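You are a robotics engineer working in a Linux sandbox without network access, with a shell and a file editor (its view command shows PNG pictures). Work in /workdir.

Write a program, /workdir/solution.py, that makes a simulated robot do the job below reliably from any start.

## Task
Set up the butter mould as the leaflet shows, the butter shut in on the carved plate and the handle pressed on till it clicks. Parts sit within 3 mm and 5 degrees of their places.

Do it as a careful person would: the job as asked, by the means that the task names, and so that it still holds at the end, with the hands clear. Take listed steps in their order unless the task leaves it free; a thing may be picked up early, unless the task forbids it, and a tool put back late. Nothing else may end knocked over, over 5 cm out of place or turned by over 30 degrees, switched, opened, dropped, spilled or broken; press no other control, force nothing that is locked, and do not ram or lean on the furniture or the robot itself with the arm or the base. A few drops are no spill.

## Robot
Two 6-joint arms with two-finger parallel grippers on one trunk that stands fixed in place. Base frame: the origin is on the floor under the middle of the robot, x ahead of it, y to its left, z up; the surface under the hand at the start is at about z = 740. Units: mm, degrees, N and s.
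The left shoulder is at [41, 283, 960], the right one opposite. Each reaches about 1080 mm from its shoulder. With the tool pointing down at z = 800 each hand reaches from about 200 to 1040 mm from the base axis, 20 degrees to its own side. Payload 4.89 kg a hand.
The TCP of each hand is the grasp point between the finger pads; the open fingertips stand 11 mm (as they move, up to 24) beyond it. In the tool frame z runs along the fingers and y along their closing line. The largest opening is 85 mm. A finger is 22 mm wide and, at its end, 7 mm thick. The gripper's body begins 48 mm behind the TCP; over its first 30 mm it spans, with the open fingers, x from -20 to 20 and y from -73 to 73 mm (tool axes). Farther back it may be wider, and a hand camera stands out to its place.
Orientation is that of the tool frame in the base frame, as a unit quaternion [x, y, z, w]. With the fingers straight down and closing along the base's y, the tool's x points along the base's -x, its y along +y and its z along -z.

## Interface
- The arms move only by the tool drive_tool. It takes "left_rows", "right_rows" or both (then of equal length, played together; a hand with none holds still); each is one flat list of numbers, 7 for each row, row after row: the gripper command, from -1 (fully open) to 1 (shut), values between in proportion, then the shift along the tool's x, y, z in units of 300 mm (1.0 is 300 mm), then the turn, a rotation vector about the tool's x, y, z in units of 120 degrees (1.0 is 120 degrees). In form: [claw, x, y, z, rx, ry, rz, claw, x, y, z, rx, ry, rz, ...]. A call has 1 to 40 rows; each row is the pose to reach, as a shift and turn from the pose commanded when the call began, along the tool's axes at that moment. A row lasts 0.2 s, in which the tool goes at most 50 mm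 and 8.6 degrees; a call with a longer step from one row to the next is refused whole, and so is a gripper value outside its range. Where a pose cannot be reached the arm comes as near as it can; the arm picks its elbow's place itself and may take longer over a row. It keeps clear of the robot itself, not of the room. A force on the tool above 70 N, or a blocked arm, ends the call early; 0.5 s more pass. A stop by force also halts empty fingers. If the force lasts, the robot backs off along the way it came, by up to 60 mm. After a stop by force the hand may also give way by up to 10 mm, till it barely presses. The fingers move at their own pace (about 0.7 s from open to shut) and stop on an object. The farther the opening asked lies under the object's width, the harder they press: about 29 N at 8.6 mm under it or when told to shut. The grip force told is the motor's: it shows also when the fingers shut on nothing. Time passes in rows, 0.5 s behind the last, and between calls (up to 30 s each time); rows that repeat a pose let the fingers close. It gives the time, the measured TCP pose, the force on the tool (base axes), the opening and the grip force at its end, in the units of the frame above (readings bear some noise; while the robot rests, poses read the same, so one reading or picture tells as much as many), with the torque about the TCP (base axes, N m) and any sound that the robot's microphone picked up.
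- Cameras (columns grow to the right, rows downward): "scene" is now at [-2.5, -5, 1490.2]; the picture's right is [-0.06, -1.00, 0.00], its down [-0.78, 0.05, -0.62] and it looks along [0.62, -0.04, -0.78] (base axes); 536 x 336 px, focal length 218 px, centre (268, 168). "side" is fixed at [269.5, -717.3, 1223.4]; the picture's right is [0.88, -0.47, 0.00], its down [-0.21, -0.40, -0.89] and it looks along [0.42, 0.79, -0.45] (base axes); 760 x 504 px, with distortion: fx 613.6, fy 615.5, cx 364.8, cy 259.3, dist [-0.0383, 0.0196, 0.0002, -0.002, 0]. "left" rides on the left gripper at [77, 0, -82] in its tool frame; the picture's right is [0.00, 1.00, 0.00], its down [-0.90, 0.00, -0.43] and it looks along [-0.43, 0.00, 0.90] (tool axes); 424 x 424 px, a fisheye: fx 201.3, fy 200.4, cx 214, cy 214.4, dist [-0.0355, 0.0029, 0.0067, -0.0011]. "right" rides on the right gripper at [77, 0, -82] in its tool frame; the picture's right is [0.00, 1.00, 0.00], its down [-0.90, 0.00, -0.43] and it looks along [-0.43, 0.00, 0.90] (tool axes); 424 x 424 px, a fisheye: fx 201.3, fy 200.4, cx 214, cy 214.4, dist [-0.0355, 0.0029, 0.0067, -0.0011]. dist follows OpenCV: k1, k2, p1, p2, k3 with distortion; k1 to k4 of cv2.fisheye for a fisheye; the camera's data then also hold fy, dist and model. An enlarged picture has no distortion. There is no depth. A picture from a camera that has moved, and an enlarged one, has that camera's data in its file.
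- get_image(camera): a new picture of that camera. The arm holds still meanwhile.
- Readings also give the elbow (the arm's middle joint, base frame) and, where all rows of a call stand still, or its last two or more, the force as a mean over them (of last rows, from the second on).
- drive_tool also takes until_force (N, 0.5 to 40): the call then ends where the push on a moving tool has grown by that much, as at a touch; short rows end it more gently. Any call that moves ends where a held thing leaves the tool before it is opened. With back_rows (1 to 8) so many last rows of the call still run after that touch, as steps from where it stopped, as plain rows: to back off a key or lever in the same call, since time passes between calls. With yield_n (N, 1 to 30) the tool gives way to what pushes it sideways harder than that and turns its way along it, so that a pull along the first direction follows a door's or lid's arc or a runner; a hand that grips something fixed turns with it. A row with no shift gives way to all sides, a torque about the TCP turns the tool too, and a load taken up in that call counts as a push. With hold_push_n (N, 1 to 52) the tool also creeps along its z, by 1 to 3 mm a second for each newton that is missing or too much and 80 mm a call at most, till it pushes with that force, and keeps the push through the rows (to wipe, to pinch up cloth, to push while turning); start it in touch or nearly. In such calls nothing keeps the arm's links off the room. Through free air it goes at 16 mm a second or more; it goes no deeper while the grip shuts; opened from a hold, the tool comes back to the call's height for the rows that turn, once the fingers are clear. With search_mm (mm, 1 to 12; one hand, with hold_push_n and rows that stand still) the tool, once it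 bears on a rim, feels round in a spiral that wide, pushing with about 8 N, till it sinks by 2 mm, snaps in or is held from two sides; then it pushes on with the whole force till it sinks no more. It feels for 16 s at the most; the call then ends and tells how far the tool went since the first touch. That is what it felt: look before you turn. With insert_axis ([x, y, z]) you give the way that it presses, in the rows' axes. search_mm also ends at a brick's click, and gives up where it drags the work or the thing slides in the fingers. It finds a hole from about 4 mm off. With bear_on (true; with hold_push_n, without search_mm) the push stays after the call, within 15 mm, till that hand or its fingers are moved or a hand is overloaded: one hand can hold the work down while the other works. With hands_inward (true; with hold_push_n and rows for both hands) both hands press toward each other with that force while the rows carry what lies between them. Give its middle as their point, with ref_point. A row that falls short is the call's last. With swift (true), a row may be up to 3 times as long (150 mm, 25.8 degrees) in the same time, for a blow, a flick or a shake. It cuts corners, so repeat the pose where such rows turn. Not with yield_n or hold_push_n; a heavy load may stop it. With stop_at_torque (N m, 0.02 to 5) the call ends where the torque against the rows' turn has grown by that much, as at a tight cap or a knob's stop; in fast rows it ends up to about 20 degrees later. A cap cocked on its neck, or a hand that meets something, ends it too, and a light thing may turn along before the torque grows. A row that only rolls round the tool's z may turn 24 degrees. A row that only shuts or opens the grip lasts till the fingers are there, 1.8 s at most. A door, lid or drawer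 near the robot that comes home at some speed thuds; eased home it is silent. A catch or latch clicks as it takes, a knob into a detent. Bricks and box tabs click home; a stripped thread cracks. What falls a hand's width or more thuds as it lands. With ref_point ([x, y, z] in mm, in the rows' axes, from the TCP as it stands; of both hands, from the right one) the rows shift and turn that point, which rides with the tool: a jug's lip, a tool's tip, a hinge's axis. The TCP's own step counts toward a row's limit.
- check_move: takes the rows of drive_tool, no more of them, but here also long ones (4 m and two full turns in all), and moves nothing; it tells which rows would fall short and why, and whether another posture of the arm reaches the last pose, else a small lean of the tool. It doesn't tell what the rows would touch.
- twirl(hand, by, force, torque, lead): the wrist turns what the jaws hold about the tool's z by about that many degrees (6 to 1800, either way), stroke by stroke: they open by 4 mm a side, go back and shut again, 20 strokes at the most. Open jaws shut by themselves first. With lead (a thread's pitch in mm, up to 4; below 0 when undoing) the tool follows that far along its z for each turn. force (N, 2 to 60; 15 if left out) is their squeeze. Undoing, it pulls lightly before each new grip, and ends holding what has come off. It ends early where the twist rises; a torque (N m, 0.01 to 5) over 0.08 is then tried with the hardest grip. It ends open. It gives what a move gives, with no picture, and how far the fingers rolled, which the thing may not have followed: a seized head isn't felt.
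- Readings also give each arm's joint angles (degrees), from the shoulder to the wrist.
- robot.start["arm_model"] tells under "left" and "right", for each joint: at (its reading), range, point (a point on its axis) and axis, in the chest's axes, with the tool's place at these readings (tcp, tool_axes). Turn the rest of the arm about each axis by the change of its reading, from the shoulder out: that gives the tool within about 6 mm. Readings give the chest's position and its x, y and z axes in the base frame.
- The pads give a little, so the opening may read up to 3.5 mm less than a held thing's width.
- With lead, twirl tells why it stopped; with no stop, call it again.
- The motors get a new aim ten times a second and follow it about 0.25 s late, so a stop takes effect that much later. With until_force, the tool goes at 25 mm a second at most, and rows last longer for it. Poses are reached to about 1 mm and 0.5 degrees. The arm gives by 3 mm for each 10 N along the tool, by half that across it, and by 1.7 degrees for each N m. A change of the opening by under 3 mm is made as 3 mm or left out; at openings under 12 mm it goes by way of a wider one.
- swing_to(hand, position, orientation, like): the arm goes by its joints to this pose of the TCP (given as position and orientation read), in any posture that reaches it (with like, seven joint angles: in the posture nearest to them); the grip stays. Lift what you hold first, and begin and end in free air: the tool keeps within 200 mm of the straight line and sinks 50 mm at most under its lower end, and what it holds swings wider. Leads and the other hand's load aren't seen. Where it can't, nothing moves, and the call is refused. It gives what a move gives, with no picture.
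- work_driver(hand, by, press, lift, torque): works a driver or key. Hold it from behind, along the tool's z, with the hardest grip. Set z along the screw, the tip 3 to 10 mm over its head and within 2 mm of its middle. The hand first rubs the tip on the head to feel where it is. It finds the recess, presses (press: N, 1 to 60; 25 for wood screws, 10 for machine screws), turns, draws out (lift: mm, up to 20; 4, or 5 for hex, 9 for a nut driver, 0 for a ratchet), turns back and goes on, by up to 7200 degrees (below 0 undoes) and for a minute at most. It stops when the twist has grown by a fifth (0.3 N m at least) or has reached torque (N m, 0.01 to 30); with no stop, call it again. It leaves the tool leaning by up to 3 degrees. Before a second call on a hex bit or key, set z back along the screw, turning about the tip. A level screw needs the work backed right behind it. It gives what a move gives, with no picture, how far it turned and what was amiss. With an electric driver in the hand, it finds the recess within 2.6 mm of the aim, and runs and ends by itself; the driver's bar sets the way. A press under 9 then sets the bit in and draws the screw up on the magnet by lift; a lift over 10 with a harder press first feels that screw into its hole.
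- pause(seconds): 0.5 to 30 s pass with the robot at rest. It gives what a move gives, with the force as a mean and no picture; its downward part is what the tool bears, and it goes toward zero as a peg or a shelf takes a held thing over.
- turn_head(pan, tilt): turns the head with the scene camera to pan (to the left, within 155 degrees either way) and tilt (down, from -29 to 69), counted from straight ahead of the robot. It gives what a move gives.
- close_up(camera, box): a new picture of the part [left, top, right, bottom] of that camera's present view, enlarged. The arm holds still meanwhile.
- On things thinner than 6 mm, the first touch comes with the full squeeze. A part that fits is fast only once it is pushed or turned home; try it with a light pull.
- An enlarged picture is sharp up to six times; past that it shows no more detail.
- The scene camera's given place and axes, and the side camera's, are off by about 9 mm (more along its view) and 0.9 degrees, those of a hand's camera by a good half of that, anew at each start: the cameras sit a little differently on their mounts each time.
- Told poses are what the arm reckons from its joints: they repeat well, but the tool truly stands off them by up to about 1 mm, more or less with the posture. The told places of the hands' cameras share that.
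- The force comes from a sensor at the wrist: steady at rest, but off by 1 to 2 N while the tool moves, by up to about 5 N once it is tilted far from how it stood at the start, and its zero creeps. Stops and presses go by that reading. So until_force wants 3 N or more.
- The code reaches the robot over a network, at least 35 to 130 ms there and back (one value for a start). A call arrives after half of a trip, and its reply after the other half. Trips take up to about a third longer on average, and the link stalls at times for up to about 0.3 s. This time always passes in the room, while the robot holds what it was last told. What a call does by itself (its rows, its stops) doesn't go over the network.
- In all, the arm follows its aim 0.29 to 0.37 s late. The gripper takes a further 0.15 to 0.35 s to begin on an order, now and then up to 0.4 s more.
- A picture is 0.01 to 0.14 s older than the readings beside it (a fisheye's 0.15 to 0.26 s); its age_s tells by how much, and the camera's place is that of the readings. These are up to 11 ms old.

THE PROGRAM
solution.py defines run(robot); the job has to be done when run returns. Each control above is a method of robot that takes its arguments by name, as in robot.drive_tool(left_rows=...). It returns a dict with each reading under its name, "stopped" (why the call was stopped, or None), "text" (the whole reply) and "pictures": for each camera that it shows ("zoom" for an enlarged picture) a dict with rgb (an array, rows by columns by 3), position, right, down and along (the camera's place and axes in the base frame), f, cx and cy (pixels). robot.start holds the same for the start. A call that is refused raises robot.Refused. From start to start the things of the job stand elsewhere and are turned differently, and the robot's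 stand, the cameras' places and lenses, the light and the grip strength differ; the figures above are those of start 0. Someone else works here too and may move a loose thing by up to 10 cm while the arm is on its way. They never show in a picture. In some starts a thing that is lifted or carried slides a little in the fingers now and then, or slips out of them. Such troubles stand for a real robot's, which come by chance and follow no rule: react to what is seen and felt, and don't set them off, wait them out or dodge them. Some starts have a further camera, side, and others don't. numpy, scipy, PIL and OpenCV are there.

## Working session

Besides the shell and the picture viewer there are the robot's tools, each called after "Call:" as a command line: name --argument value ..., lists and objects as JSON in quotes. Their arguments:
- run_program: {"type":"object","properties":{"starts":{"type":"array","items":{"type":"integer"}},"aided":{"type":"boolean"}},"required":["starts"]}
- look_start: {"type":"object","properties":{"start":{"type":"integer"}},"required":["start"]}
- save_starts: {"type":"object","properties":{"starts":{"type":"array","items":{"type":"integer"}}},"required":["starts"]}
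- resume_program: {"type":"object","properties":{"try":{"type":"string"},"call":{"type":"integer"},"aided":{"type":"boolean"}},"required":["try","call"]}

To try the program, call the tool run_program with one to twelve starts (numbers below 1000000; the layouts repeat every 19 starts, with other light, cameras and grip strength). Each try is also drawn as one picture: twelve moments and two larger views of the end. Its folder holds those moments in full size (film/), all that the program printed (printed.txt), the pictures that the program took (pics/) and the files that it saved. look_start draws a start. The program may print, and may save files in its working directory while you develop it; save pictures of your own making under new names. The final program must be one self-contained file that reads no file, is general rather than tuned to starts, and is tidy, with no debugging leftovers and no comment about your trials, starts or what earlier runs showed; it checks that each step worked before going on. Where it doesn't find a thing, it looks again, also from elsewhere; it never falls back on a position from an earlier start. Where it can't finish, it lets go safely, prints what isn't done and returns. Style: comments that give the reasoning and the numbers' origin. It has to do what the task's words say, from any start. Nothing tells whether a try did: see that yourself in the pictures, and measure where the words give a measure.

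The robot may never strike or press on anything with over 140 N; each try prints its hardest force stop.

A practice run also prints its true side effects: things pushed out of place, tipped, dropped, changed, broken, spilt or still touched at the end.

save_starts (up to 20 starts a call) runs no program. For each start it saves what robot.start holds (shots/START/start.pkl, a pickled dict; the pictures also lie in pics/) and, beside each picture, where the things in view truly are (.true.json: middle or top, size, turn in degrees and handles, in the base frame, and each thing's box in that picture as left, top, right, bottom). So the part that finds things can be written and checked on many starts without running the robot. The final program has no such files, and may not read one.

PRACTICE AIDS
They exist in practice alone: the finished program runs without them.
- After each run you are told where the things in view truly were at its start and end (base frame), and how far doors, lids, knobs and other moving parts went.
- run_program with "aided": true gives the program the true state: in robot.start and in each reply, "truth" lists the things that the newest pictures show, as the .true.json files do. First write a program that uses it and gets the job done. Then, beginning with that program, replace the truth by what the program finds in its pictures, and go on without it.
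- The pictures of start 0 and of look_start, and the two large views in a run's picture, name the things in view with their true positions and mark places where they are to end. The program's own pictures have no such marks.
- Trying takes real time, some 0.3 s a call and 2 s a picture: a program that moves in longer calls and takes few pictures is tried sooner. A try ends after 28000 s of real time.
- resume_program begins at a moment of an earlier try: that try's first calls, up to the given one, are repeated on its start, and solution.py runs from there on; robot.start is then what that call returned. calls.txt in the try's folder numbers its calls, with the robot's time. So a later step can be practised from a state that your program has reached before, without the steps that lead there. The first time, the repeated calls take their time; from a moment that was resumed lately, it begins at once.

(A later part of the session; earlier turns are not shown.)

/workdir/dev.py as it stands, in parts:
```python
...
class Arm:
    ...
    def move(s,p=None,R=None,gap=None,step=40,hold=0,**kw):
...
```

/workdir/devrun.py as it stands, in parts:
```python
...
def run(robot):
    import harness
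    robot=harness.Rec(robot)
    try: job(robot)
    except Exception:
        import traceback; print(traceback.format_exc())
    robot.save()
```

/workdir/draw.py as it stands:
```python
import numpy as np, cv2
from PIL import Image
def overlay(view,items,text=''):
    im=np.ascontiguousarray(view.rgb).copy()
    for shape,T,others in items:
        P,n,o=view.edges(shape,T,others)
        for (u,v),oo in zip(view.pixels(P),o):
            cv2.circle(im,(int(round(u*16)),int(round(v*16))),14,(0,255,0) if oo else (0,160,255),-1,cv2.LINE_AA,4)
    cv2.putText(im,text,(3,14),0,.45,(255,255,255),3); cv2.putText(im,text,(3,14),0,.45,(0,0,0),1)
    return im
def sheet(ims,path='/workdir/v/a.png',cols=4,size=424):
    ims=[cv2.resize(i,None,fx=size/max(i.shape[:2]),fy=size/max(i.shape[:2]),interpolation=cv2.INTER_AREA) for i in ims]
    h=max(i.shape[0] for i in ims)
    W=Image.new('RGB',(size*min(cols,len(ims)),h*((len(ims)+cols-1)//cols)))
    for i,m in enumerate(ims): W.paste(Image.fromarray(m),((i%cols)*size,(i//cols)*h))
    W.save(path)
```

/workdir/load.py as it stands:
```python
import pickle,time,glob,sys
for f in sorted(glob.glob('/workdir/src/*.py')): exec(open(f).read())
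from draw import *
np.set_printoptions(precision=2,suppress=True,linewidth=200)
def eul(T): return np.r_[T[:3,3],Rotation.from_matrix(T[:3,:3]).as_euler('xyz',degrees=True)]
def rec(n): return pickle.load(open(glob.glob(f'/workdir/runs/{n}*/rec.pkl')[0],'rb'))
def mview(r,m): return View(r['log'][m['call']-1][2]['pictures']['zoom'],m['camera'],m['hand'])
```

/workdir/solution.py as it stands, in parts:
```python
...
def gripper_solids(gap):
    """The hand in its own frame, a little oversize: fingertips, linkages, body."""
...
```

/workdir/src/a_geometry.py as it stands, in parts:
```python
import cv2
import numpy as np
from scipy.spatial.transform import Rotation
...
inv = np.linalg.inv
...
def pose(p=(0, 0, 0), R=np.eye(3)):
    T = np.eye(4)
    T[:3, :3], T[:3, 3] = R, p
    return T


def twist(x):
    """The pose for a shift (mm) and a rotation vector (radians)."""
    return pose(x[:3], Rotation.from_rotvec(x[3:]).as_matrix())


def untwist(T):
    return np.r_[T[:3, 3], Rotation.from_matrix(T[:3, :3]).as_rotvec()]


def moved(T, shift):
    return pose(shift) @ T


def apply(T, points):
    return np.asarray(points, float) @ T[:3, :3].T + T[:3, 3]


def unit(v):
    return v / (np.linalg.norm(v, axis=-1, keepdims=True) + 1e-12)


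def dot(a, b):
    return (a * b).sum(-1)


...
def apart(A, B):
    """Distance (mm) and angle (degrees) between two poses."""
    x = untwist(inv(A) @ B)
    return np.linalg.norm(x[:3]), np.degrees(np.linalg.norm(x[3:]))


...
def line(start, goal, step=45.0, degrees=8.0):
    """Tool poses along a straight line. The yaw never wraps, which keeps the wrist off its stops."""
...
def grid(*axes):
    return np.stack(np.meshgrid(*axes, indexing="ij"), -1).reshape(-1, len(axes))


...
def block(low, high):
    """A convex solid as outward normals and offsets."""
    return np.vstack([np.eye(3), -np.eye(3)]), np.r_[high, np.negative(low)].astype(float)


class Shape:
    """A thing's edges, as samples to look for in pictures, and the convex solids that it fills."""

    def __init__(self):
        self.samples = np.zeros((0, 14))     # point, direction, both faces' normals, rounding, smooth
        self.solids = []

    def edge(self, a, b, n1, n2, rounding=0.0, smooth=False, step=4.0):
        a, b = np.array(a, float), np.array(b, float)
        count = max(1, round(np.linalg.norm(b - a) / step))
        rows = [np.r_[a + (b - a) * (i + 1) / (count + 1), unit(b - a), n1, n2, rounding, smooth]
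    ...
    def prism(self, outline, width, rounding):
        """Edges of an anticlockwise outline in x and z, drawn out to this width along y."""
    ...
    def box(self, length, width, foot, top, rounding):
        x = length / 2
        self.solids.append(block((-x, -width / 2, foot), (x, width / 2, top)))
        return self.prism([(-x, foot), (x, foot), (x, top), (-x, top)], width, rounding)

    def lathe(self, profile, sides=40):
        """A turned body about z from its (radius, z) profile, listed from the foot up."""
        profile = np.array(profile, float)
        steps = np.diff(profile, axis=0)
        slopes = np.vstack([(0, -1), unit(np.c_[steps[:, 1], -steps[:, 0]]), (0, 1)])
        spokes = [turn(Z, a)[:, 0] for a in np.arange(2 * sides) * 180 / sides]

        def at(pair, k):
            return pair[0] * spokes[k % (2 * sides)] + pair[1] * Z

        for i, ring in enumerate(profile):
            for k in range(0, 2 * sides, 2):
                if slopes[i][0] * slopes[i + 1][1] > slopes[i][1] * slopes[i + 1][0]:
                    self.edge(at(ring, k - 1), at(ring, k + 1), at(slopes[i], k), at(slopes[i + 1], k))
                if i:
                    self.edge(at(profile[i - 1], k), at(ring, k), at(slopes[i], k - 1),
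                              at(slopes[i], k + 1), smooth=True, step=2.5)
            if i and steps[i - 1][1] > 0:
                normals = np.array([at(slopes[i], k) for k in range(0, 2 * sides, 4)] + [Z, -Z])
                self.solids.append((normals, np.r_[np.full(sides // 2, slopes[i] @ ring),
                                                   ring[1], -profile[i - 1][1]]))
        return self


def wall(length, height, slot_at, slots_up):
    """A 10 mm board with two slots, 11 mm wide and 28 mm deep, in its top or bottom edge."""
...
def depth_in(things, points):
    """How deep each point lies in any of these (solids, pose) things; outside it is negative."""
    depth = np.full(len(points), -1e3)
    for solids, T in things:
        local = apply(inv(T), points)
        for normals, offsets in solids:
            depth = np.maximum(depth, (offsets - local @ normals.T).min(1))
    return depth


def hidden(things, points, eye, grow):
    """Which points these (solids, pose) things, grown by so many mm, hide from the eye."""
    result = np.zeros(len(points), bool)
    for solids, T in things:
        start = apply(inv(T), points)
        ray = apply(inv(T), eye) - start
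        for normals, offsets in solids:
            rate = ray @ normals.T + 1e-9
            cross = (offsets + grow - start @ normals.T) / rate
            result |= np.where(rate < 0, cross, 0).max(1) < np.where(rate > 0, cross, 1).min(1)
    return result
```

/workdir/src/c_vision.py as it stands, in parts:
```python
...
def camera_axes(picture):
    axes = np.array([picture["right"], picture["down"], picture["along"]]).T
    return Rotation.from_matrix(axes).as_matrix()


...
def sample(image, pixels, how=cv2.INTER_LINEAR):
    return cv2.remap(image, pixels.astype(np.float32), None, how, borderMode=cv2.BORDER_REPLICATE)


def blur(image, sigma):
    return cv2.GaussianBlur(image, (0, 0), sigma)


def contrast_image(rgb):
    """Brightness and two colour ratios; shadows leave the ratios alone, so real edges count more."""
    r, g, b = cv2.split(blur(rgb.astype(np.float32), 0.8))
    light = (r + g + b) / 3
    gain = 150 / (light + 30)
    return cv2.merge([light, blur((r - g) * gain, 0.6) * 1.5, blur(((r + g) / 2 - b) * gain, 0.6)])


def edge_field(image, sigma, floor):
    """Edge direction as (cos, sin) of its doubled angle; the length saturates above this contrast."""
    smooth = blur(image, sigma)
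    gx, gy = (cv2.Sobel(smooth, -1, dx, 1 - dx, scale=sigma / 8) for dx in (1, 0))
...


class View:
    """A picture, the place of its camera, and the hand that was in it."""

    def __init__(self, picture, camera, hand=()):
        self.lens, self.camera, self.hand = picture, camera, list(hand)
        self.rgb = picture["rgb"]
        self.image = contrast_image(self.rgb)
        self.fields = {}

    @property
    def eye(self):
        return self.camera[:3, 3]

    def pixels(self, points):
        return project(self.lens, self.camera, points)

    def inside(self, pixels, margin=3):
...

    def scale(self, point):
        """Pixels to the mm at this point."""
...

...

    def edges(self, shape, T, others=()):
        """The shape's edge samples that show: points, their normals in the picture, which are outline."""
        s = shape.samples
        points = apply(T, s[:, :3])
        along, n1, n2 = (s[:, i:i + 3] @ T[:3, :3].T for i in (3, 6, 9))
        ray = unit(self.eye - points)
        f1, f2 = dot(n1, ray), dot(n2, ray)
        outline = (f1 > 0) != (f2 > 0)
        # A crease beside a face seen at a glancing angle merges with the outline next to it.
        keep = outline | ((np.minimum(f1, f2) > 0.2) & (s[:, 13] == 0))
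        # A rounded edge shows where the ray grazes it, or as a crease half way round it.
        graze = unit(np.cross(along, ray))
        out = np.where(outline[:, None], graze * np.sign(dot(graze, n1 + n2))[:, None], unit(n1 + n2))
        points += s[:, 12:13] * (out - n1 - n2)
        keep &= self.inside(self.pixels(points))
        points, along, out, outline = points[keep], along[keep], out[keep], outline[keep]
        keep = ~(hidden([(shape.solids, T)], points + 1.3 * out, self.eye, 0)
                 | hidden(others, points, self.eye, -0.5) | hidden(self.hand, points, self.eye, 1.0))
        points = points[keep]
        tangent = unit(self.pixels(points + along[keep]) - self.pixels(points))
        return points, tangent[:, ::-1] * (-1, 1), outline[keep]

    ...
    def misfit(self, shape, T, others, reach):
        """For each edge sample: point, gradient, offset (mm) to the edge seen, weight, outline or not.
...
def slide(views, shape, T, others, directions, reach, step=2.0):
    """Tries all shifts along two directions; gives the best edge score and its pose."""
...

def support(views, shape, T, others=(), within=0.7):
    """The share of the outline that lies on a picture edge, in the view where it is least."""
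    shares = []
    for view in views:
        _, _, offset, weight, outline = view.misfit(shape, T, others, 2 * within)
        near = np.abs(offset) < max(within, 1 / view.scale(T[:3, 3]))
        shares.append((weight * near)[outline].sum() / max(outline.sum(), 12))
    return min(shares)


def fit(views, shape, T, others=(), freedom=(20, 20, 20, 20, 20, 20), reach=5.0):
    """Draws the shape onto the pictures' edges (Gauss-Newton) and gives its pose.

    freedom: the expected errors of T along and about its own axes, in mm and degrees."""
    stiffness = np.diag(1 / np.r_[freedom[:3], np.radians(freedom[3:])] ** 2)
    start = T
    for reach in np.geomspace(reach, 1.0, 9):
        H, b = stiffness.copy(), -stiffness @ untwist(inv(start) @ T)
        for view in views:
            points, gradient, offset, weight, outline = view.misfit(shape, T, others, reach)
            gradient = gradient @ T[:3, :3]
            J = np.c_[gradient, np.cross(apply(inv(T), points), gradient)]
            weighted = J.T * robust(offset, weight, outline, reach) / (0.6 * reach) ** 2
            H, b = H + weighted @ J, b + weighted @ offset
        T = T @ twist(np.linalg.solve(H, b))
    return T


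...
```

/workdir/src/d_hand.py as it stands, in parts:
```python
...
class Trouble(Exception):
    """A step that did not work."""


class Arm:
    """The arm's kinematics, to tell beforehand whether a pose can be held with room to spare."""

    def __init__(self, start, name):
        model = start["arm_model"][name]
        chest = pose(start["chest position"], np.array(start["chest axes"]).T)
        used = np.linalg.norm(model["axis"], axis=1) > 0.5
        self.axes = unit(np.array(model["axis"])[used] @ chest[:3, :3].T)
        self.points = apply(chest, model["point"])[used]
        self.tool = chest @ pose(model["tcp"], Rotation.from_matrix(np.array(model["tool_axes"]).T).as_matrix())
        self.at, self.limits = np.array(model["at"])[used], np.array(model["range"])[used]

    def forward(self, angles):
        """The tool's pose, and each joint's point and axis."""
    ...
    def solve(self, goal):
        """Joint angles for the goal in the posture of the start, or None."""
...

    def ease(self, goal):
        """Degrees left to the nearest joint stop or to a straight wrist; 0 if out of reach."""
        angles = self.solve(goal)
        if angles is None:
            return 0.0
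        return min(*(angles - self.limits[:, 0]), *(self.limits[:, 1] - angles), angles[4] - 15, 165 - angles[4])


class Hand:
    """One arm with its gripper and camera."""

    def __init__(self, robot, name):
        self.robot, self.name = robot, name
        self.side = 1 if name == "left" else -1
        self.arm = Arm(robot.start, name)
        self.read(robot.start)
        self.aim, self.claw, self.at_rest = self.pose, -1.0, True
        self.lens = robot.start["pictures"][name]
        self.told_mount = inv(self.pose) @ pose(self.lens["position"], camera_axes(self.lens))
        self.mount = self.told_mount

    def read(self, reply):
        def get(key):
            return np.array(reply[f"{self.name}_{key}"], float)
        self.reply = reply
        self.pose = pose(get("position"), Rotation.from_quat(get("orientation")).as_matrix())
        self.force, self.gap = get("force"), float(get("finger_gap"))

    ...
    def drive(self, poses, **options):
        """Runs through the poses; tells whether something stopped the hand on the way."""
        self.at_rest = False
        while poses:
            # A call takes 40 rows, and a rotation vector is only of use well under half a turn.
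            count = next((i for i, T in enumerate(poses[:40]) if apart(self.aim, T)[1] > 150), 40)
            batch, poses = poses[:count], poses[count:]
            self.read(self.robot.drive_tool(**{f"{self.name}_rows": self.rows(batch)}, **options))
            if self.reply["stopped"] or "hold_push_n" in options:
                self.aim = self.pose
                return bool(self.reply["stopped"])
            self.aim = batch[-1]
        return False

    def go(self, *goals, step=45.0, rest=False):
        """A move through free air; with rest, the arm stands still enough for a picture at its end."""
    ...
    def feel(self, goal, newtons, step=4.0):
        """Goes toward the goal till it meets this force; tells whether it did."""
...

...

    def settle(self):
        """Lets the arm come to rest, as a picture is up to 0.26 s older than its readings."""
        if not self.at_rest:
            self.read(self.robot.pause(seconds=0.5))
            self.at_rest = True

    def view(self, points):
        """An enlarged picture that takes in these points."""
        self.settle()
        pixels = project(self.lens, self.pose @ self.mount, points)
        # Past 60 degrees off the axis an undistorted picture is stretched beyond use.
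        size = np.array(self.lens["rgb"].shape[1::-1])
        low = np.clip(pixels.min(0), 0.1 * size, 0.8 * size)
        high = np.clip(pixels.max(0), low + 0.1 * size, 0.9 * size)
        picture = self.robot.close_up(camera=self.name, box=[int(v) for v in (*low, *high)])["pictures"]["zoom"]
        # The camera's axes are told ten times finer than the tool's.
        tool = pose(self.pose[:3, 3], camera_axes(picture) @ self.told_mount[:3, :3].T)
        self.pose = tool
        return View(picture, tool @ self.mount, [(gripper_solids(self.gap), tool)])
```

```bash
cd /workdir
cp -r src src_v1 && python3 - <<'E'
s=open('src/a_geometry.py').read()
s=s.replace('''import cv2
import numpy as np''','''import itertools
from functools import cached_property

import cv2
import numpy as np''')
s=s.replace('''    def __init__(self):
        self.samples = np.zeros((0, 14))     # point, direction, both faces' normals, rounding, smooth
        self.solids = []

    def edge(self, a, b, n1, n2, rounding=0.0, smooth=False, step=4.0):
        a, b = np.array(a, float), np.array(b, float)
        count = max(1, round(np.linalg.norm(b - a) / step))''','''    def __init__(self, spacing=4.0):
        self.samples = np.zeros((0, 14))     # point, direction, both faces' normals, rounding, smooth
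        self.solids, self.spacing = [], spacing

    @property
    def points(self):
        return self.samples[:, :3]

    @cached_property
    def core(self):
        """A lattice of points well inside the thing."""
        low, high = self.points.min(0), self.points.max(0)
        lattice = grid(*(np.linspace(a + 3, b - 3, int((b - a) / 6) + 2) for a, b in zip(low, high)))
        return lattice[depth_in([(self, np.eye(4))], lattice) > 2]

    def around(self, T, margin):
        """The corners of a box about the thing, larger by this margin."""
        return apply(T, grid(*zip(self.points.min(0) - margin, self.points.max(0) + margin)))

    def edge(self, a, b, n1, n2, rounding=0.0, smooth=False):
        a, b = np.array(a, float), np.array(b, float)
        count = max(1, round(np.linalg.norm(b - a) / (2.5 if smooth else self.spacing)))''')
s=s.replace("smooth=True, step=2.5)","smooth=True)")
s=s.replace("""any of these (solids, pose) things; outside it is negative.\"\"\"
    depth = np.full(len(points), -1e3)
    for solids, T in things:
        local = apply(inv(T), points)
        for normals, offsets in solids:""","""any of these (shape, pose) things; outside it is negative.\"\"\"
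    depth = np.full(len(points), -1e3)
    for shape, T in things:
        local = apply(inv(T), points)
        for normals, offsets in shape.solids:""")
s=s.replace("these (solids, pose) things, grown","these (shape, pose) things, grown").replace("""    for solids, T in things:
        start""","""    for shape, T in things:
        start""").replace("""        for normals, offsets in solids:
            rate""","""        for normals, offsets in shape.solids:
            rate""")
open('src/a_geometry.py','w').write(s)
E
cat > src/b_things.py <<'E'


# ---------------------------------------------------------------- the things, by their measured sizes

def tip_reach(gap):
    """How far the fingertips stand beyond the TCP; measured by touching a flat top."""
    return np.interp(gap, (0, 25, 38, 46, 60, 85), (24, 23.8, 22.5, 21.6, 18.8, 10.8))


@cache
def gripper(gap, camera=True):
    """The hand in its own frame, a little oversize: fingertips, linkages, body, wrist and camera."""
    tip, half = tip_reach(gap), gap / 2
    span = 64 + 9 * gap / 85
    blocks = [((-20, -span, -78), (20, span, -48)), ((-40, -45, -200), (40, 45, -78))]
    for side in (-1, 1):
        for x, inner, outer, z0, z1 in ((11, half, half + 8, tip - 14, tip),
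                                        (11, half, half + 14, tip - 38, tip - 14),
                                        (19, max(half - 6, 0), min(half + 38, span), -48, tip - 36)):
            y0, y1 = sorted((side * inner, side * outer))
            blocks.append(((-x, y0, z0), (x, y1, z1)))
    if camera:
        blocks.append(((40, -25, -135), (102, 25, -74)))
    shape = Shape()
    shape.solids = [block(*corners) for corners in blocks]
    shape.samples = np.vstack([wire(*corners) for corners in blocks])
    return shape


# The slab's frame is the middle of its top, with the grooves along y and x away from the robot.
SLAB = Shape().box(125, 180, -26, 0, 0)
BOARD_Z, TABLE_Z = -26, -38
PLATE = Shape().box(90, 46, -1, 9, 0.8).box(60, 24, -9, -1, 0.8)
SIDE = wall(150, 68, 51, True)
END = wall(104, 56, 29, False)
BUTTER = Shape().box(89, 45, -17, 17, 2.5)
PRESSER = Shape().box(90, 46, -19, 3, 1.5).lathe([(6, 3), (6, 17.5), (4.5, 19)], 20)
HANDLE = Shape().lathe([(13, -21), (13, -1), (19, 5), (19, 15), (11, 21)])
E
sed -i 's/from functools import cached_property/from functools import cache, cached_property/' src/a_geometry.py
python3 - <<'E'
s=open('/workdir/src/a_geometry.py').read()
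s=s.replace('''class Shape:''','''def wire(low, high, spacing=7.0):
    """Points along the twelve edges of a block."""
    runs = [np.linspace(a, b, int((b - a) / spacing) + 2) for a, b in zip(low, high)]
    return np.vstack([grid(*(run if i == axis else run[[0, -1]] for i, run in enumerate(runs)))
                      for axis in range(3)])


class Shape:''')
open('/workdir/src/a_geometry.py','w').write(s)
s=open('/workdir/src/c_vision.py').read()
s=s.replace("hidden([(shape.solids, T)]","hidden([(shape, T)]")
open('/workdir/src/c_vision.py','w').write(s)
E
python3 - <<'E'
import os; os.chdir('/workdir')
exec(open('load.py').read())
# colour statistics from the start pictures of the hand cameras, against the slab's white
import json
K={'carved plate':PLATE,'long mould side':SIDE,'short mould end':END,'cold butter pat':BUTTER,'mould presser':PRESSER,'presser handle':HANDLE}
acc={}
for s in range(19):
    st=pickle.load(open(f'shots/{s}/start.pkl','rb'))
    for cam in ('left','right'):
        p=st['pictures'][cam]; v=View(p,pose(p['position'],camera_axes(p)))
        j=json.load(open(glob.glob(f'shots/{s}/pics/*{cam}.true.json')[0])); j=j if isinstance(j,list) else j.get('things',j)
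        sl=[t for t in j if 'slab' in t['name']]
        if not sl: continue
        def col(P): return sample(v.rgb.astype(np.float32),v.pixels(P)[None])[0]
        c=col(np.array(sl[0]['centre'])+grid(np.arange(-50,51,5),np.arange(-70,71,5),[13])); white=np.median(c[c.sum(1)>np.percentile(c.sum(1),50)],0)
        acc.setdefault('white',[]).append(np.r_[white,0])
        for t in j:
            if t['name'] in K:
                c=np.median(col(np.array(t['centre'])+grid([-3,0,3],[-3,0,3],[6])),0)/white
                acc.setdefault(t['name'],[]).append([np.log(c[0]/c[1]),np.log(c[2]/c[1]),c[1],s])
for k,a in acc.items(): print(k,len(a),*np.percentile(np.array(a)[:,:3],[10,50,90],axis=0))
E
```

```text
white 38 [180.05 176.1  173.64] [202.35 200.02 197.73] [228.24 228.64 228.59]
carved plate 38 [ 0.29 -0.48  0.46] [ 0.36 -0.43  0.51] [ 0.38 -0.3   0.58]
long mould side 76 [ 0.18 -0.49  0.38] [ 0.22 -0.38  0.62] [ 0.32 -0.32  0.74]
short mould end 76 [ 0.36 -0.75  0.22] [ 0.48 -0.64  0.27] [ 0.51 -0.37  0.42]
cold butter pat 38 [ 0.04 -0.49  0.94] [ 0.07 -0.44  0.97] [ 0.09 -0.33  1.08]
mould presser 38 [ 0.06 -0.43  0.37] [ 0.2  -0.34  0.6 ] [ 0.25 -0.16  0.72]
presser handle 38 [ 0.31 -0.51  0.29] [ 0.36 -0.4   0.45] [ 0.42 -0.26  0.51]<stdin>:20: RuntimeWarning: divide by zero encountered in log
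```

```bash
cd /workdir && cat >> src/b_things.py <<'E'


class Kind:
    """A kind of part. Its frame: x along its length, y across it, z up as it sits in the mould.

    colour: ranges of log(red / green), log(blue / green) and log(green), against the slab's white.
    rests: the ways it can lie on a flat top, as (rotation, yaw after which it looks the same).
    grips: (closing axis, width, place of the middle along that axis).
    entry: how far above its seat it first meets the mould; fall: how far above it may be let go."""

    def __init__(self, name, shape, colour, rests, grips=(), entry=0, fall=2):
        self.name, self.shape, self.colour, self.rests = name, shape, colour, rests
        self.grips, self.entry, self.fall = grips, entry, fall
        self.soft, self.round = shape is BUTTER, shape is HANDLE

    def likenesses(self):
        """The rotations that leave it as it was; a round part's in steps."""
        spins = [turn(Z, a) for a in range(0, 360, 15 if self.round else 180)]
        return spins + [R @ turn(X, 180) for R in spins if self.soft]


UPRIGHT, OVERTURNED = (np.eye(3), 180), (turn(X, 180), 180)
ON_FACE, ON_END = (turn(X, 90), 360), (turn(Y, 90), 360)
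WHITE = ((-0.12, 0.12), (-0.15, 0.15), (-0.5, 0.5))
BEECH = ((0.17, 0.32), (-0.58, -0.3), (-1.3, -0.15))
CHERRY = ((0.32, 0.5), (-0.62, -0.36), (-1.7, -0.5))
WALNUT = ((0.4, 0.62), (-0.85, -0.45), (-2.0, -0.7))
YELLOW = ((0.0, 0.12), (-0.75, -0.35), (-0.7, 0.3))

MARBLE_SLAB = Kind("slab", SLAB, WHITE, [UPRIGHT])
CARVED_PLATE = Kind("carved plate", PLATE, CHERRY, [UPRIGHT, OVERTURNED, ON_FACE, ON_END],
                    [(Y, 46, 0), (Z, 10, 4), (Z, 18, 0)], entry=8)
LONG_SIDE = Kind("long side", SIDE, BEECH, [UPRIGHT, ON_FACE, ON_END, OVERTURNED],
                 [(Y, 10, 0), (Z, 68, 0)], entry=12)
SHORT_END = Kind("short end", END, WALNUT, [UPRIGHT, ON_FACE, ON_END, OVERTURNED],
                 [(Y, 10, 0), (Z, 56, 0)], entry=56)
# The fingers don't fit between the walls, so butter and presser slide the last bit down between them.
BUTTER_PAT = Kind("butter", BUTTER, YELLOW, [UPRIGHT, (turn(X, 90), 180), (turn(Y, 90), 180)],
                  [(Y, 45, 0), (Z, 34, 0)], entry=46, fall=28)
# Overturned, the presser leans on its peg and a long or a short edge.
MOULD_PRESSER = Kind("presser", PRESSER, BEECH,
                     [UPRIGHT, ON_FACE, ON_END, (turn(X, 139), 360), (turn(Y, 158), 360)],
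                     [(Y, 46, 0), (Z, 22, -8)], entry=12, fall=4)
# On its side the handle lies on the rims of its foot and its head, 14 degrees off the level.
PRESSER_HANDLE = Kind("handle", HANDLE, CHERRY, [(np.eye(3), 1), (turn(Y, 76), 360), (turn(X, 180), 1)],
                      [(Y, 38, 0), (Y, 26, 0)], entry=16)

# The leaflet's steps in its order, with each part's seat in the slab's frame.
ALONG = turn(Z, 90)
STEPS = [(CARVED_PLATE, pose((0, 0, 1), ALONG)),
         (LONG_SIDE, pose((29, 0, 22), ALONG)), (LONG_SIDE, pose((-29, 0, 22), ALONG)),
         (SHORT_END, pose((0, -51, 28))), (SHORT_END, pose((0, 51, 28))),
         (BUTTER_PAT, pose((0, 0, 27), ALONG)),
         (MOULD_PRESSER, pose((0, 0, 63), ALONG)),
         (PRESSER_HANDLE, pose((0, 0, 87)))]

# What stands about the mould and is only to be kept clear of. Each has its frame on the table top.
TABLE = Shape(500).box(3000, 3000, -50, 0, 0)
BOARD = Shape(8).box(300, 600, 0, 12, 0)
COUNTER = Shape(8).box(400, 400, 120, 160, 0)
COUNTER.solids = [block((-205, -600, 0), (600, 205, 165))]
LEAFLET = Shape(8).prism([(0, 0), (2, 0), (182, 260), (180, 260)], 420, 0)
LEAFLET.solids = [(np.array([(-0.82, 0, 0.57), X, Y, -Y, Z, -Z]), np.array([4, 200, 215, 215, 270, 0]))]
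RACKS = {LONG_SIDE: Shape().box(160, 60, 0, 12, 0), SHORT_END: Shape().box(116, 60, 0, 12, 0)}
E
python3 - <<'E'
s=open('/workdir/src/c_vision.py').read()
s=s.replace('''    """A picture, the place of its camera, and the hand that was in it."""

    def __init__(self, picture, camera, hand=()):
        self.lens, self.camera, self.hand = picture, camera, list(hand)
        self.rgb = picture["rgb"]
        self.image = contrast_image(self.rgb)
        self.fields = {}
''','''    """An undistorted picture, the place of its camera, the hand that was in it, and its white."""

    def __init__(self, picture, camera, hand=(), white=None):
        self.lens, self.camera, self.hand = picture, camera, list(hand)
        self.rgb = picture["rgb"]
        self.white = np.percentile(self.rgb, 98) if white is None else white
        self.image = contrast_image(self.rgb)
        self.fields, self.tints = {}, {}
''')
s=s.replace('''    def edges(self, shape''','''    def tint(self, colour):
        """How well each pixel matches the colour, from 0 to 1."""
        if colour not in self.tints:
            r, g, b = cv2.split(np.log(blur(self.rgb.astype(np.float32), 1.0) / self.white + 0.01))
            miss = sum(((value - np.clip(value, *span)) / slack) ** 2
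                       for value, span, slack in zip((r - g, b - g, g), colour, (0.05, 0.09, 0.25)))
            self.tints[colour] = np.exp(-miss).astype(np.float32)
        return self.tints[colour]

    @cached_property
    def unhindered(self):
        """1 for the pixels that look past the hand."""
        rows, columns = self.rgb.shape[:2]
        pixels = grid(np.linspace(0, rows, 50), np.linspace(0, columns, 50))[:, ::-1]
        rays = np.c_[(pixels - (self.lens["cx"], self.lens["cy"])) / self.lens["f"], np.ones(len(pixels))]
        free = ~hidden(self.hand, apply(self.camera, 300 * rays), self.eye, 1.0)
        return cv2.resize(free.reshape(50, 50).astype(np.float32), (columns, rows))

    def shows(self, points, others=()):
        """Which of the points are in the picture and not hidden."""
        return (self.inside(self.pixels(points)) & ~hidden(others, points, self.eye, -0.5)
                & ~hidden(self.hand, points, self.eye, 1.0))

    def edges(self, shape''')
s=s.replace('''        keep = ~(hidden([(shape, T)], points + 1.3 * out, self.eye, 0)
                 | hidden(others, points, self.eye, -0.5) | hidden(self.hand, points, self.eye, 1.0))
''','''        keep = self.shows(points, others) & ~hidden([(shape, T)], points + 1.3 * out, self.eye, 0)
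''')
a=s.index('def support('); b=s.index('def fit(')
s=s[:a]+'''def evidence(views, shape, T, others=(), within=0.7):
    """The share of the outline that lies on picture edges, and a count of all edges for and against."""
    found, outlined, count = 0.0, 0, 0.0
    for view in views:
        _, _, offset, weight, outline = view.misfit(shape, T, others, 2 * within)
        near = weight * (np.abs(offset) < max(within, 1 / view.scale(T[:3, 3])))
        found, outlined = found + near[outline].sum(), outlined + outline.sum()
        count += (1.7 * near - 0.7) @ np.where(outline, 1, 0.5)
    return found / max(outlined, 15), count


def support(views, shape, T, others=(), within=0.7):
    return evidence(views, shape, T, others, within)[0]


def colour_match(views, kind, T, others=()):
    """How well the colour where the part should show is its own, from 0 to 1."""
    points, values = apply(T, kind.shape.core), []
    for view in views:
        shown = points[view.shows(points, others)]
        if len(shown):
            values += list(sample(view.tint(kind.colour), view.pixels(shown)[None])[0])
    return sum(values) / max(len(values), 5)


'''+s[b:]
s=s.replace('''freedom=(20, 20, 20, 20, 20, 20), reach=5.0):''','''freedom=(20, 20, 20, 20, 20, 20), reach=5.0, axes=None):''')
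s=s.replace('''    freedom: the expected errors of T along and about its own axes, in mm and degrees."""
    stiffness = np.diag(1 / np.r_[freedom[:3], np.radians(freedom[3:])] ** 2)
''','''    freedom: the expected errors of T along and about its own or the given axes, in mm and degrees."""
    basis = np.kron(np.eye(2), np.eye(3) if axes is None else T[:3, :3].T @ axes)
    stiffness = basis / np.r_[freedom[:3], np.radians(freedom[3:])] ** 2 @ basis.T
''')
s+='''

# ---------------------------------------------------------------- searching pictures for a part

CELL = 2.5          # mm; the search runs on a plan view with this grid


def plan_view(views, colour, centre, radius, z):
    """Edge directions and colour match on a level plane, as the mean over the views that see it."""
    span = np.arange(-radius, radius, CELL)
    points = grid(centre[0] + span, centre[1] + span, [z]).reshape(len(span), len(span), 3)
    total, count = 0.0, 0.0
    for view in views:
        pixels = view.pixels(points)
        seen = (view.inside(pixels, 5) * sample(view.unhindered, pixels))[..., None]
        smooth = blur(view.image, 0.4 * CELL * view.scale(np.r_[centre[:2], z]))
        field = edge_field(sample(smooth, pixels), 1.1, 3.0)
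        total, count = total + seen * np.dstack([field, sample(view.tint(colour), pixels)]), count + seen
    return (total / np.maximum(count, 1)).astype(np.float32)


def top_outline(shape, R):
    """The upper outline of a shape in this attitude, seen from above: points and outward normals."""
    points, along, n1, n2 = (shape.samples[:, i:i + 3] @ R.T for i in (0, 3, 6, 9))
    keep = ((n1[:, 2] > 0.05) != (n2[:, 2] > 0.05)) & (np.abs(along[:, 2]) < 0.8)
    keep &= ~hidden([(shape, pose(R=R))], points + 1.3 * unit(n1 + n2), 1e5 * Z, 0)
    keep &= np.abs(points[:, 2] - np.median(points[keep, 2])) < 12
    normals = unit(np.cross(along, Z))
    return points[keep], (normals * np.sign(dot(normals, n1 + n2))[:, None])[keep]


def stencil(points, normals, core, half):
    """Weights for a plan view: edges on the outline, the colour inside it and not just outside."""
    weights = np.zeros((2 * half + 1, 2 * half + 1, 3), np.float32)
    across, down = normals[:, 1], normals[:, 0]
    for where, channel, values in ((points, 0, across ** 2 - down ** 2), (points, 1, 2 * across * down),
                                   (core, 2, 0.6), (points + 6 * normals, 2, -0.3)):
        rows, columns = np.round(where[:, :2].T / CELL).astype(int) + half
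        np.add.at(weights, (rows, columns, channel), values / len(where))
    return weights


def candidates(views, kind, centre, radius, levels):
    """Rough poses of a part that rests on one of these levels near the centre, the likeliest first."""
    shape = kind.shape
    half = int(np.linalg.norm(shape.points, axis=1).max() / CELL) + 4
    found, plans = [], {}
    for (rest, period), level in itertools.product(kind.rests, levels):
        points, normals = top_outline(shape, rest)
        z = level - (shape.points @ rest[2]).min()
        top = 3 * round((z + np.median(points[:, 2])) / 3)
        if top not in plans:
            plans[top] = plan_view(views, kind.colour, centre, radius + half * CELL, top)
        # From one yaw to the next the far end of the outline moves by two cells.
        yaws = np.linspace(0, period, int(np.radians(period) * np.abs(points[:, :2]).max() / (2 * CELL)) + 1, False)
        scores = np.array([cv2.matchTemplate(plans[top], stencil(points @ R.T, normals @ R.T,
                                                                 shape.core @ (R @ rest).T, half), cv2.TM_CCORR)
                           for R in (turn(Z, yaw) for yaw in yaws)])
        best = scores.max(0)
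        peaks = np.argwhere(best == cv2.dilate(best, np.ones((11, 11))))
        for row, column in peaks[np.argsort(-best[tuple(peaks.T)])[:5]]:
            place = (centre[0] - radius + CELL * row, centre[1] - radius + CELL * column, z)
            found.append((best[row, column], pose(place, turn(Z, yaws[scores[:, row, column].argmax()]) @ rest)))
    return [T for _, T in sorted(found, key=lambda pair: -pair[0])]


def refine(views, shape, T, others):
    """The best fit from a rough pose, which may miss that the part lies askew over some edge."""
    length = shape.points[np.argmax(shape.points[:, 0])] * X + 1e-3 * Y
    axis = unit((T[:3, :3] @ length) * (1, 1, 0) + 1e-3 * X)
    tilts = [np.eye(3)] + [turn(a, degrees) for a in (axis, np.cross(Z, axis)) for degrees in (-26, -13, 13, 26)]
    tries = [slide(views, shape, pose(T[:3, 3], R @ T[:3, :3]), others, (X, Y), 7.5, 2.5) for R in tilts]
    starts = [tries[0], max(tries[1:], key=lambda pair: pair[0])]
    return max((fit(views, shape, T, others, reach=4) for _, T in starts),
               key=lambda T: evidence(views, shape, T, others)[1])
'''
open('/workdir/src/c_vision.py','w').write(s)
s=open('/workdir/src/d_hand.py').read()
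s=s.replace("[(gripper_solids(self.gap), tool)])","[(gripper(round(self.gap), False), tool)], self.white)").replace("        self.mount = self.told_mount\n","        self.mount, self.white = self.told_mount, None\n")
open('/workdir/src/d_hand.py','w').write(s)
E
cat > t8.py <<'E'
exec(open('load.py').read())
import json
def truth(s):
    d={}
    for f in glob.glob(f'shots/{s}/pics/*.true.json'):
        j=json.load(open(f)); j=j if isinstance(j,list) else j.get('things',j)
        for t in j: d[t['name']]=t
    return d
for s in range(19):
    st=pickle.load(open(f'shots/{s}/start.pkl','rb')); p=st['pictures']['scene']
    v=View(p,pose(p['position'],camera_axes(p))); t=time.time()
    c=candidates([v],MARBLE_SLAB,(650,0),450,[752])
    S=np.array(truth(s)['grooved marble slab']['centre'])
    print(s,(eul(c[0])[[0,1,5]]-np.r_[S[:2],0]).round(),(eul(c[1])[[0,1,5]]-np.r_[S[:2],0]).round(),round(time.time()-t,1))
E
python3 t8.py
```

```text
0 [-12. -10.   0.] [-38.  -8.   0.] 6.9
1 [8. 2. 0.] [32.  0.  0.] 6.6
2 [-10.   5.   0.] [18.  5.  0.] 5.2
3 [-8.  8.  3.] [-32.   8.   0.] 5.2
4 [ 20. -22.   0.] [ -8. -22.   0.] 5.6
5 [-8. -2.  0.] [-32.  -2.   0.] 5.7
6 [10.  8.  0.] [-15.   8.   0.] 5.5
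7 [-32.  -8.   0.] [262.  38.   0.] 5.6
8 [12.  0.  0.] [-10.   0.   0.] 5.9
9 [  8. -18.   3.] [-18. -18.   3.] 6.3
10 [10.  5.  0.] [-12.   2.   0.] 6.3
11 [-12.   5.   0.] [-38.   2.   0.] 5.9
12 [  2. -10.   0.] [25. -8.  0.] 5.9
13 [10. -8.  0.] [-18.  -8.   0.] 5.4
14 [-2. 10.  0.] [-28.   8.   0.] 5.7
15 [ 18. -10. 177.] [ -8. -10. 177.] 5.5
16 [  2. -20.   0.] [ 28. -20.   0.] 5.3
17 [10. -8.  0.] [-15.  -8.   0.] 5.1
18 [0. 8. 0.] [-28.   5.   0.] 6.0
```

```bash
cd /workdir && nproc && python3 - <<'E'
import numpy as np,cv2,time,scipy.fft as F,sys
print(sys.version,cv2.__version__,cv2.getNumThreads())
a=np.random.rand(450,450,3).astype('f'); k=np.random.rand(95,95,3).astype('f')
def T(f,n=10):
    t=time.time()
    for _ in range(n): f()
    return round((time.time()-t)/n*1000,1)
print('mt',T(lambda:cv2.matchTemplate(a,k,cv2.TM_CCORR)))
A=F.rfft2(a.transpose(2,0,1)); K=np.ascontiguousarray(k.transpose(2,0,1))
print('fft',T(lambda:F.irfft2((A*F.rfft2(K,(450,450))).sum(0))))
ch=cv2.split(a); kk=cv2.split(k)
print('f2d',T(lambda:[cv2.filter2D(c,-1,q) for c,q in zip(ch,kk)]))
print('mt1',T(lambda:[cv2.matchTemplate(c,q,cv2.TM_CCORR) for c,q in zip(ch,kk)]))
E
python3 - <<'E'
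import os; os.chdir('/workdir')
exec(open('load.py').read())
import cProfile,pstats
st=pickle.load(open(f'shots/0/start.pkl','rb')); p=st['pictures']['scene']
v=View(p,pose(p['position'],camera_axes(p)))
cProfile.run('candidates([v],MARBLE_SLAB,(650,0),450,[752])','/tmp/p'); pstats.Stats('/tmp/p').sort_stats('tottime').print_stats(4)
E
```

```text
2
3.13.15 (main, Aug  5 2026, 12:25:43) [GCC 15.3.0] 4.12.0 2
mt 94.5
fft 11.8
f2d 272.8
mt1 9.7
Fri Dec 25 01:19:04 2026    /tmp/p

         3017 function calls in 6.324 seconds

   Ordered by: internal time
   List reduced from 175 to 4 due to restriction <4>

   ncalls  tottime  percall  cumtime  percall filename:lineno(function)
       57    5.706    0.100    5.706    0.100 {matchTemplate}
       25    0.258    0.010    0.258    0.010 {built-in method numpy.array}
      228    0.051    0.000    0.051    0.000 {method 'at' of 'numpy.ufunc' objects}
        5    0.048    0.010    0.048    0.010 <string>:38(apply)
```

```bash
cd /workdir && python3 - <<'E'
s=open('/workdir/src/c_vision.py').read()
s=s.replace('''    return (total / np.maximum(count, 1)).astype(np.float32)''','''    return cv2.split((total / np.maximum(count, 1)).astype(np.float32))''')
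s=s.replace('''    weights = np.zeros((2 * half + 1, 2 * half + 1, 3), np.float32)''','''    weights = np.zeros((3, 2 * half + 1, 2 * half + 1), np.float32)''').replace("np.add.at(weights, (rows, columns, channel),","np.add.at(weights, (channel, rows, columns),")
a=s.index('def candidates'); b=s.index('def refine')
s=s[:a]+'''def candidates(views, kind, centre, radius, levels, rests):
    """Rough poses of a part that rests on one of these levels near the centre, the likeliest first."""
    shape = kind.shape
    half = int(np.linalg.norm(shape.points, axis=1).max() / CELL) + 4
    found, plans = [], {}
    for (rest, period), level in itertools.product(rests, levels):
        points, normals = top_outline(shape, rest)
        z = level - (shape.points @ rest[2]).min()
        top = 3 * round((z + np.median(points[:, 2])) / 3)
        if top not in plans:
            plans[top] = plan_view(views, kind.colour, centre, radius + half * CELL, top)
        # From one yaw to the next the far end of the outline moves by two cells.
        count = int(np.radians(period) * np.abs(points[:, :2]).max() / (2 * CELL)) + 1
        yaws = [turn(Z, a) for a in np.linspace(0, period, count, endpoint=False)]
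        stencils = (stencil(points @ R.T, normals @ R.T, shape.core @ (R @ rest).T, half) for R in yaws)
        scores = np.array([sum(cv2.matchTemplate(*pair, cv2.TM_CCORR) for pair in zip(plans[top], weights))
                           for weights in stencils])
        best = scores.max(0)
        peaks = np.argwhere(best == cv2.dilate(best, np.ones((11, 11))))
        for row, column in peaks[np.argsort(-best[tuple(peaks.T)])[:5]]:
            place = (centre[0] - radius + CELL * row, centre[1] - radius + CELL * column, z)
            found.append((best[row, column], pose(place, yaws[scores[:, row, column].argmax()] @ rest)))
    return [T for _, T in sorted(found, key=lambda pair: -pair[0])]


def refine(views, shape, T, others):
    """The best fit from a rough pose, which may miss that the part lies askew over some edge."""
    along = max((T[:3, i] * (1, 1, 0) for i in range(3)), key=np.linalg.norm)
    tilts = [turn(unit(axis), degrees) for axis in (along, np.cross(Z, along)) for degrees in (-26, -13, 13, 26)]
    level, *askew = (slide(views, shape, pose(T[:3, 3], R @ T[:3, :3]), others, (X, Y), 7.5, 2.5)
                     for R in [np.eye(3)] + tilts)
    fits = [fit(views, shape, start, others, reach=4) for _, start in (level, max(askew, key=lambda pair: pair[0]))]
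    return max(fits, key=lambda T: evidence(views, shape, T, others)[1])


def could_lie(shape, T, others):
    """Whether the part would touch something there, yet not stick in it. Racks have slots."""
    solid = [thing for thing in others if thing[0] not in RACKS.values()]
    return depth_in(solid, apply(T, shape.core)).max() < 2 and depth_in(others, apply(T, shape.points)).max() > -5


def locate(views, kind, centre, radius, levels, others, rests, ruled_out=()):
    """The pose near the centre that the pictures bear out best, or None."""
    best, best_merit, tried = None, 0.0, 0
    for T in candidates(views, kind, centre, radius, levels, rests):
        near = [view for view in views if view.inside(view.pixels(T[:3, 3]), 25)]
        if (any(np.linalg.norm((T[:3, 3] - place)[:2]) < 15 for place in ruled_out)
                or colour_match(near, kind, T, others) < 0.25):
            continue
        T = refine(near, kind.shape, T, others)
        share, count = evidence(near, kind.shape, T, others)
        colour = colour_match(near, kind, T, others)
        merit = count * colour / len(near)
        if share > 0.5 and colour > 0.45 and merit > best_merit and could_lie(kind.shape, T, others):
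            best, best_merit = T, merit
        tried += 1
        if tried >= (6 if best is not None else 16):
            break
    return best
'''
open('/workdir/src/c_vision.py','w').write(s)

s=open('/workdir/src/d_hand.py').read()
a=s.index('    def ease('); b=s.index('class Hand')
s=s[:a]+'''    def knuckles(self, goal):
        """Middles of the wrist's housings with the tool at the goal; None if that is out of easy reach."""
        key = tuple(np.round(np.r_[goal[:3, 3] / 6, goal[:3, 1] * 20, goal[:3, 2] * 20]))
        if key not in self.known:
            self.known[key], angles = None, self.solve(goal)
            # 12 degrees short of a straight elbow leave 6 mm of reach to spare.
            if (angles is not None and 25 < angles[4] < 155
                    and (angles > self.limits[:, 0] + 12).all() and (angles < self.limits[:, 1] - 12).all()):
                T, points, axes = self.forward(angles)
                wrist = points[4] + axes[4] * ((points[5] - points[4]) @ axes[4])
                self.known[key] = np.array([0.25 * points[2] + 0.75 * points[3], points[3], points[4], wrist])
        return self.known[key]


'''+s[b:]
s=s.replace('''np.array(model["range"])[used]
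''','''np.array(model["range"])[used]
        self.known = {}
''')
a=s.index('    def go('); b=s.index('    def settle')
s=s[:a]+'''    def can_follow(self, *goals):
        """Asks the robot, which also knows where its own body and its other arm are."""
        poses = [T for a, b in zip((self.aim, *goals), goals) for T in line(a, b, 300, 50)]
        try:
            return "fall short" not in self.robot.check_move(**{f"{self.name}_rows": self.rows(poses)})["text"]
        except self.robot.Refused:
            return True

    def go(self, *goals, step=45.0, rest=True):
        """A move through free air; with rest, the arm stands still enough for a picture at its end."""
        poses, start = [], self.aim
        for goal in goals:
            poses += line(start, goal, step) + [goal]        # the repeat keeps it from cutting the corner
            start = goal
        if self.drive(poses + poses[-1:] * (2 if rest else 0)):
            raise Stopped(f"the {self.name} hand was stopped on its way ({self.reply['stopped']})")
        distance, degrees = apart(self.pose, self.aim)
        if distance > 12 or degrees > 5:
            self.aim = self.pose
            raise Trouble(f"the {self.name} hand could not get to its place")
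        if rest:
            # The arm ignores up to 1 mm of its aim; more than that is an error left by a stop.
            self.aim = self.aim @ twist(untwist(inv(self.aim) @ self.pose) * (1 if distance > 1 else 0.5))
            self.at_rest = True

    def feel(self, goal, newtons, step=4.0):
        """Goes toward the goal till it meets this force; tells whether it was stopped."""
        return self.drive(line(self.aim, goal, step), until_force=newtons)

    def ask(self, gap):
        """Sets the opening that the fingers take with the next move."""
        self.claw = float(np.clip(1 - 2 * gap / 85, -1, 1))

    def grip(self, gap):
        self.ask(gap)
        # The first finger to touch may nudge the thing, which the robot takes for losing it.
        for _ in range(3):
            if not self.drive([self.aim]):
                break

    def holds(self):
        """Whether something is between the fingers; the thinnest part is 10 mm."""
        return self.gap > 5 and self.squeeze > 0.9

'''+s[b:]
s=s.replace('''self.force, self.gap = get("force"), float(get("finger_gap"))''','''self.gap, self.squeeze = float(get("finger_gap")), float(get("finger_force"))''')
s=s.replace('''    """A step that did not work."""
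''','''    """A step that did not work."""


class Stopped(Trouble):
    """A move that the robot broke off."""
''').replace('''if self.reply["stopped"] or "hold_push_n" in options:
                self.aim = self.pose
                return bool(self.reply["stopped"])''','''if self.reply["stopped"]:
                self.aim = self.pose
                return True''')
open('/workdir/src/d_hand.py','w').write(s)
E
cat > src/e_plan.py <<'E'


# ---------------------------------------------------------------- planning

class Room:
    """The (shape, pose) things that a hand and its load have to keep clear of."""

    def __init__(self, things):
        self.things = things
        self.clouds = [apply(T, shape.points) for shape, T in things]
        self.bounds = [(cloud.min(0) - shape.overhang, cloud.max(0) + shape.overhang)
                       for cloud, (shape, _) in zip(self.clouds, things)]

    def touches(self, shape, T, margin):
        """Convex solids overlap only where an edge of one runs through the other."""
        cloud = apply(T, shape.points)
        low, high = cloud.min(0) - margin, cloud.max(0) + margin
        for thing, theirs, (a, b) in zip(self.things, self.clouds, self.bounds):
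            if (a < high).all() and (b > low).all():
                mine = cloud[((cloud > a - margin) & (cloud < b + margin)).all(1)]
                theirs = theirs[((theirs > low) & (theirs < high)).all(1)]
                if (depth_in([thing], mine) > -margin).any() or (depth_in([(shape, T)], theirs) > -margin).any():
                    return True
        return False

    def admits(self, hand, T):
        """Whether the arm reaches the pose with its wrist (62 mm about each housing) in free air."""
        knuckles = hand.arm.knuckles(T)
        return knuckles is not None and depth_in(self.things, knuckles).max() < -62 - 10

    def route(self, hand, goal, gap, load=()):
        """Waypoints to the goal, as low as is safe, since what slips out should not fall far."""
        def free(a, b):
            poses = [T for T in line(a, b, 15, 6) if min(apart(T, end)[0] for end in (hand.aim, goal)) > 20]
            return not any(self.touches(gripper(gap), T, 10)
                           or any(self.touches(shape, T @ H, 14) for shape, H in load) for T in poses)

        def aloft(T, z, inward):
            """Over T; nearer to the shoulder where the arm is too short for that."""
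            way = unit((hand.arm.points[1] - T[:3, 3]) * (1, 1, 0))
            tries = (moved(T, (z - T[2, 3]) * Z + d * way) for d in range(inward, 200, 10))
            return next((U for U in tries if hand.arm.knuckles(U) is not None), T)

        if not load and free(hand.aim, goal):
            return [goal]
        for rise, inward in itertools.product(range(0, 260, 20), (0, 60)):
            z = max(hand.aim[2, 3], goal[2, 3]) + rise
            way = [aloft(hand.aim, z, inward), aloft(goal, z, inward), goal]
            if all(free(a, b) for a, b in zip([hand.aim] + way, way)):
                return way
        raise Trouble(f"the {hand.name} hand has no clear way")


@cache
def grasps(kind):
    """The ways to hold a part: tool poses in its frame, the widths, and a cost for a poor hold."""
    shape = kind.shape
    pad = grid(np.linspace(-9.6, 9.6, 8), [0], np.arange(-1, -34, -2.0))       # each point stands for 5.5 mm2
    tools, widths, costs = [], [], []
    for (axis, width, middle), degrees in itertools.product(kind.grips, range(0, 360, 5)):
        x = turn(axis, degrees) @ X
        R = np.c_[x, axis, np.cross(x, axis)]
        across, deep = np.abs(shape.points @ R).max(0)[[0, 2]]
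        tips = grid(np.arange(-(across // 8), across // 8 + 1) * 8, [middle],
                    np.arange(-(deep // 2), deep // 2 + 1) * 2) @ R.T
        points = tips[:, None] + pad @ R.T
        on_faces = (depth_in([(shape, pose(side * (width / 2 - 1.2) * axis))], points.reshape(-1, 3)) > 0
                    for side in (-1, 1))
        touch = np.logical_and(*on_faces).reshape(len(tips), -1)
        for tip, spots, on in zip(tips, points, touch):
            area = 5.5 * on.sum()
            if area > 55 and not on[pad[:, 2] < -30].any():
                # A hold far from the centre of mass lets the part turn between the pads.
                lever = np.linalg.norm(np.cross(spots[on].mean(0) - shape.core.mean(0), axis))
                G = pose(tip - tip_reach(width) * R[:, 2], R)
                tools += [G, G @ pose(R=turn(Z, 180))]
                widths += 2 * [width]
                costs += 2 * [2 * np.exp(-area / 200) + (lever / (15 if kind.soft else 50)) ** 2]
    return np.array(tools), np.array(widths), np.array(costs)


def steps_to_upright(kind, up):
    """How many times a part with this side up has to be set down before it stands as in the mould.

    The fingers can't span its length, so it is only ever turned about y or z, a quarter at a time."""
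    if (abs(up[2]) if kind.soft else up[2]) > 0.75:
        return 0
    return 1 if (up[2] > -0.5 if kind.round else abs(up[0]) > 0.75) else 2


@dataclass
class Transfer:
    """One pick and place: where the tool takes the part and where it lets go."""
    hand: Hand
    pick: np.ndarray
    place: np.ndarray
    width: float         # of the part between the pads, once they lie flat on it
    span: float          # of the part across the closing line as it lies
    opening: int
    purpose: str         # "seat", "turn" (set down with another side up) or "fetch" (set down nearer)


class Planner:
    """Picks the cheapest transfer that takes a part to its seat, or a step toward that."""

    def __init__(self, kind, T, seat, room, spots, hands):
        self.kind, self.T, self.seat, self.room, self.spots, self.hands = kind, T, seat, room, spots, hands
        self.itself = Room([(kind.shape, T)])

    def options(self):
        """(tool in the part's frame, width, purpose, side up at the goal), the cheapest first."""
        kind, R = self.kind, self.T[:3, :3]
        steps = steps_to_upright(kind, R[2])
        goals = [("seat", up, 0) for up in ([Z, -Z] if kind.soft else [Z])]
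        ups = [Z, unit(X + 0.1 * Z), unit(-X + 0.1 * Z)] if kind.round else [Z, -Z, X, -X]
        goals += [("turn", up, 2.5 + 2.5 * steps_to_upright(kind, up)) for up in ups
                  if steps_to_upright(kind, up) < steps]
        goals += [("fetch", None, 3 + 2.5 * steps)]
        tools, widths, poor = grasps(kind)
        corners = {width: gripper(width + 10).corners for width in set(widths)}
        found = []
        for spin, roll in itertools.product(kind.spins(), (0, 8, -8, 16, -16, 24, -24, 32, -32)):
            if kind.round and roll:
                continue
            # Out at the arm's reach, or on a part that lies askew, the pads can't always meet it squarely.
            up = R[2] @ spin
            G = tools[:, :, :] if not roll else np.array([pose(R=turn(g[:3, 0], roll)) @ g for g in tools[::1]])
            found.append((G, up))
        return found
E
```

```text
(no output)
```

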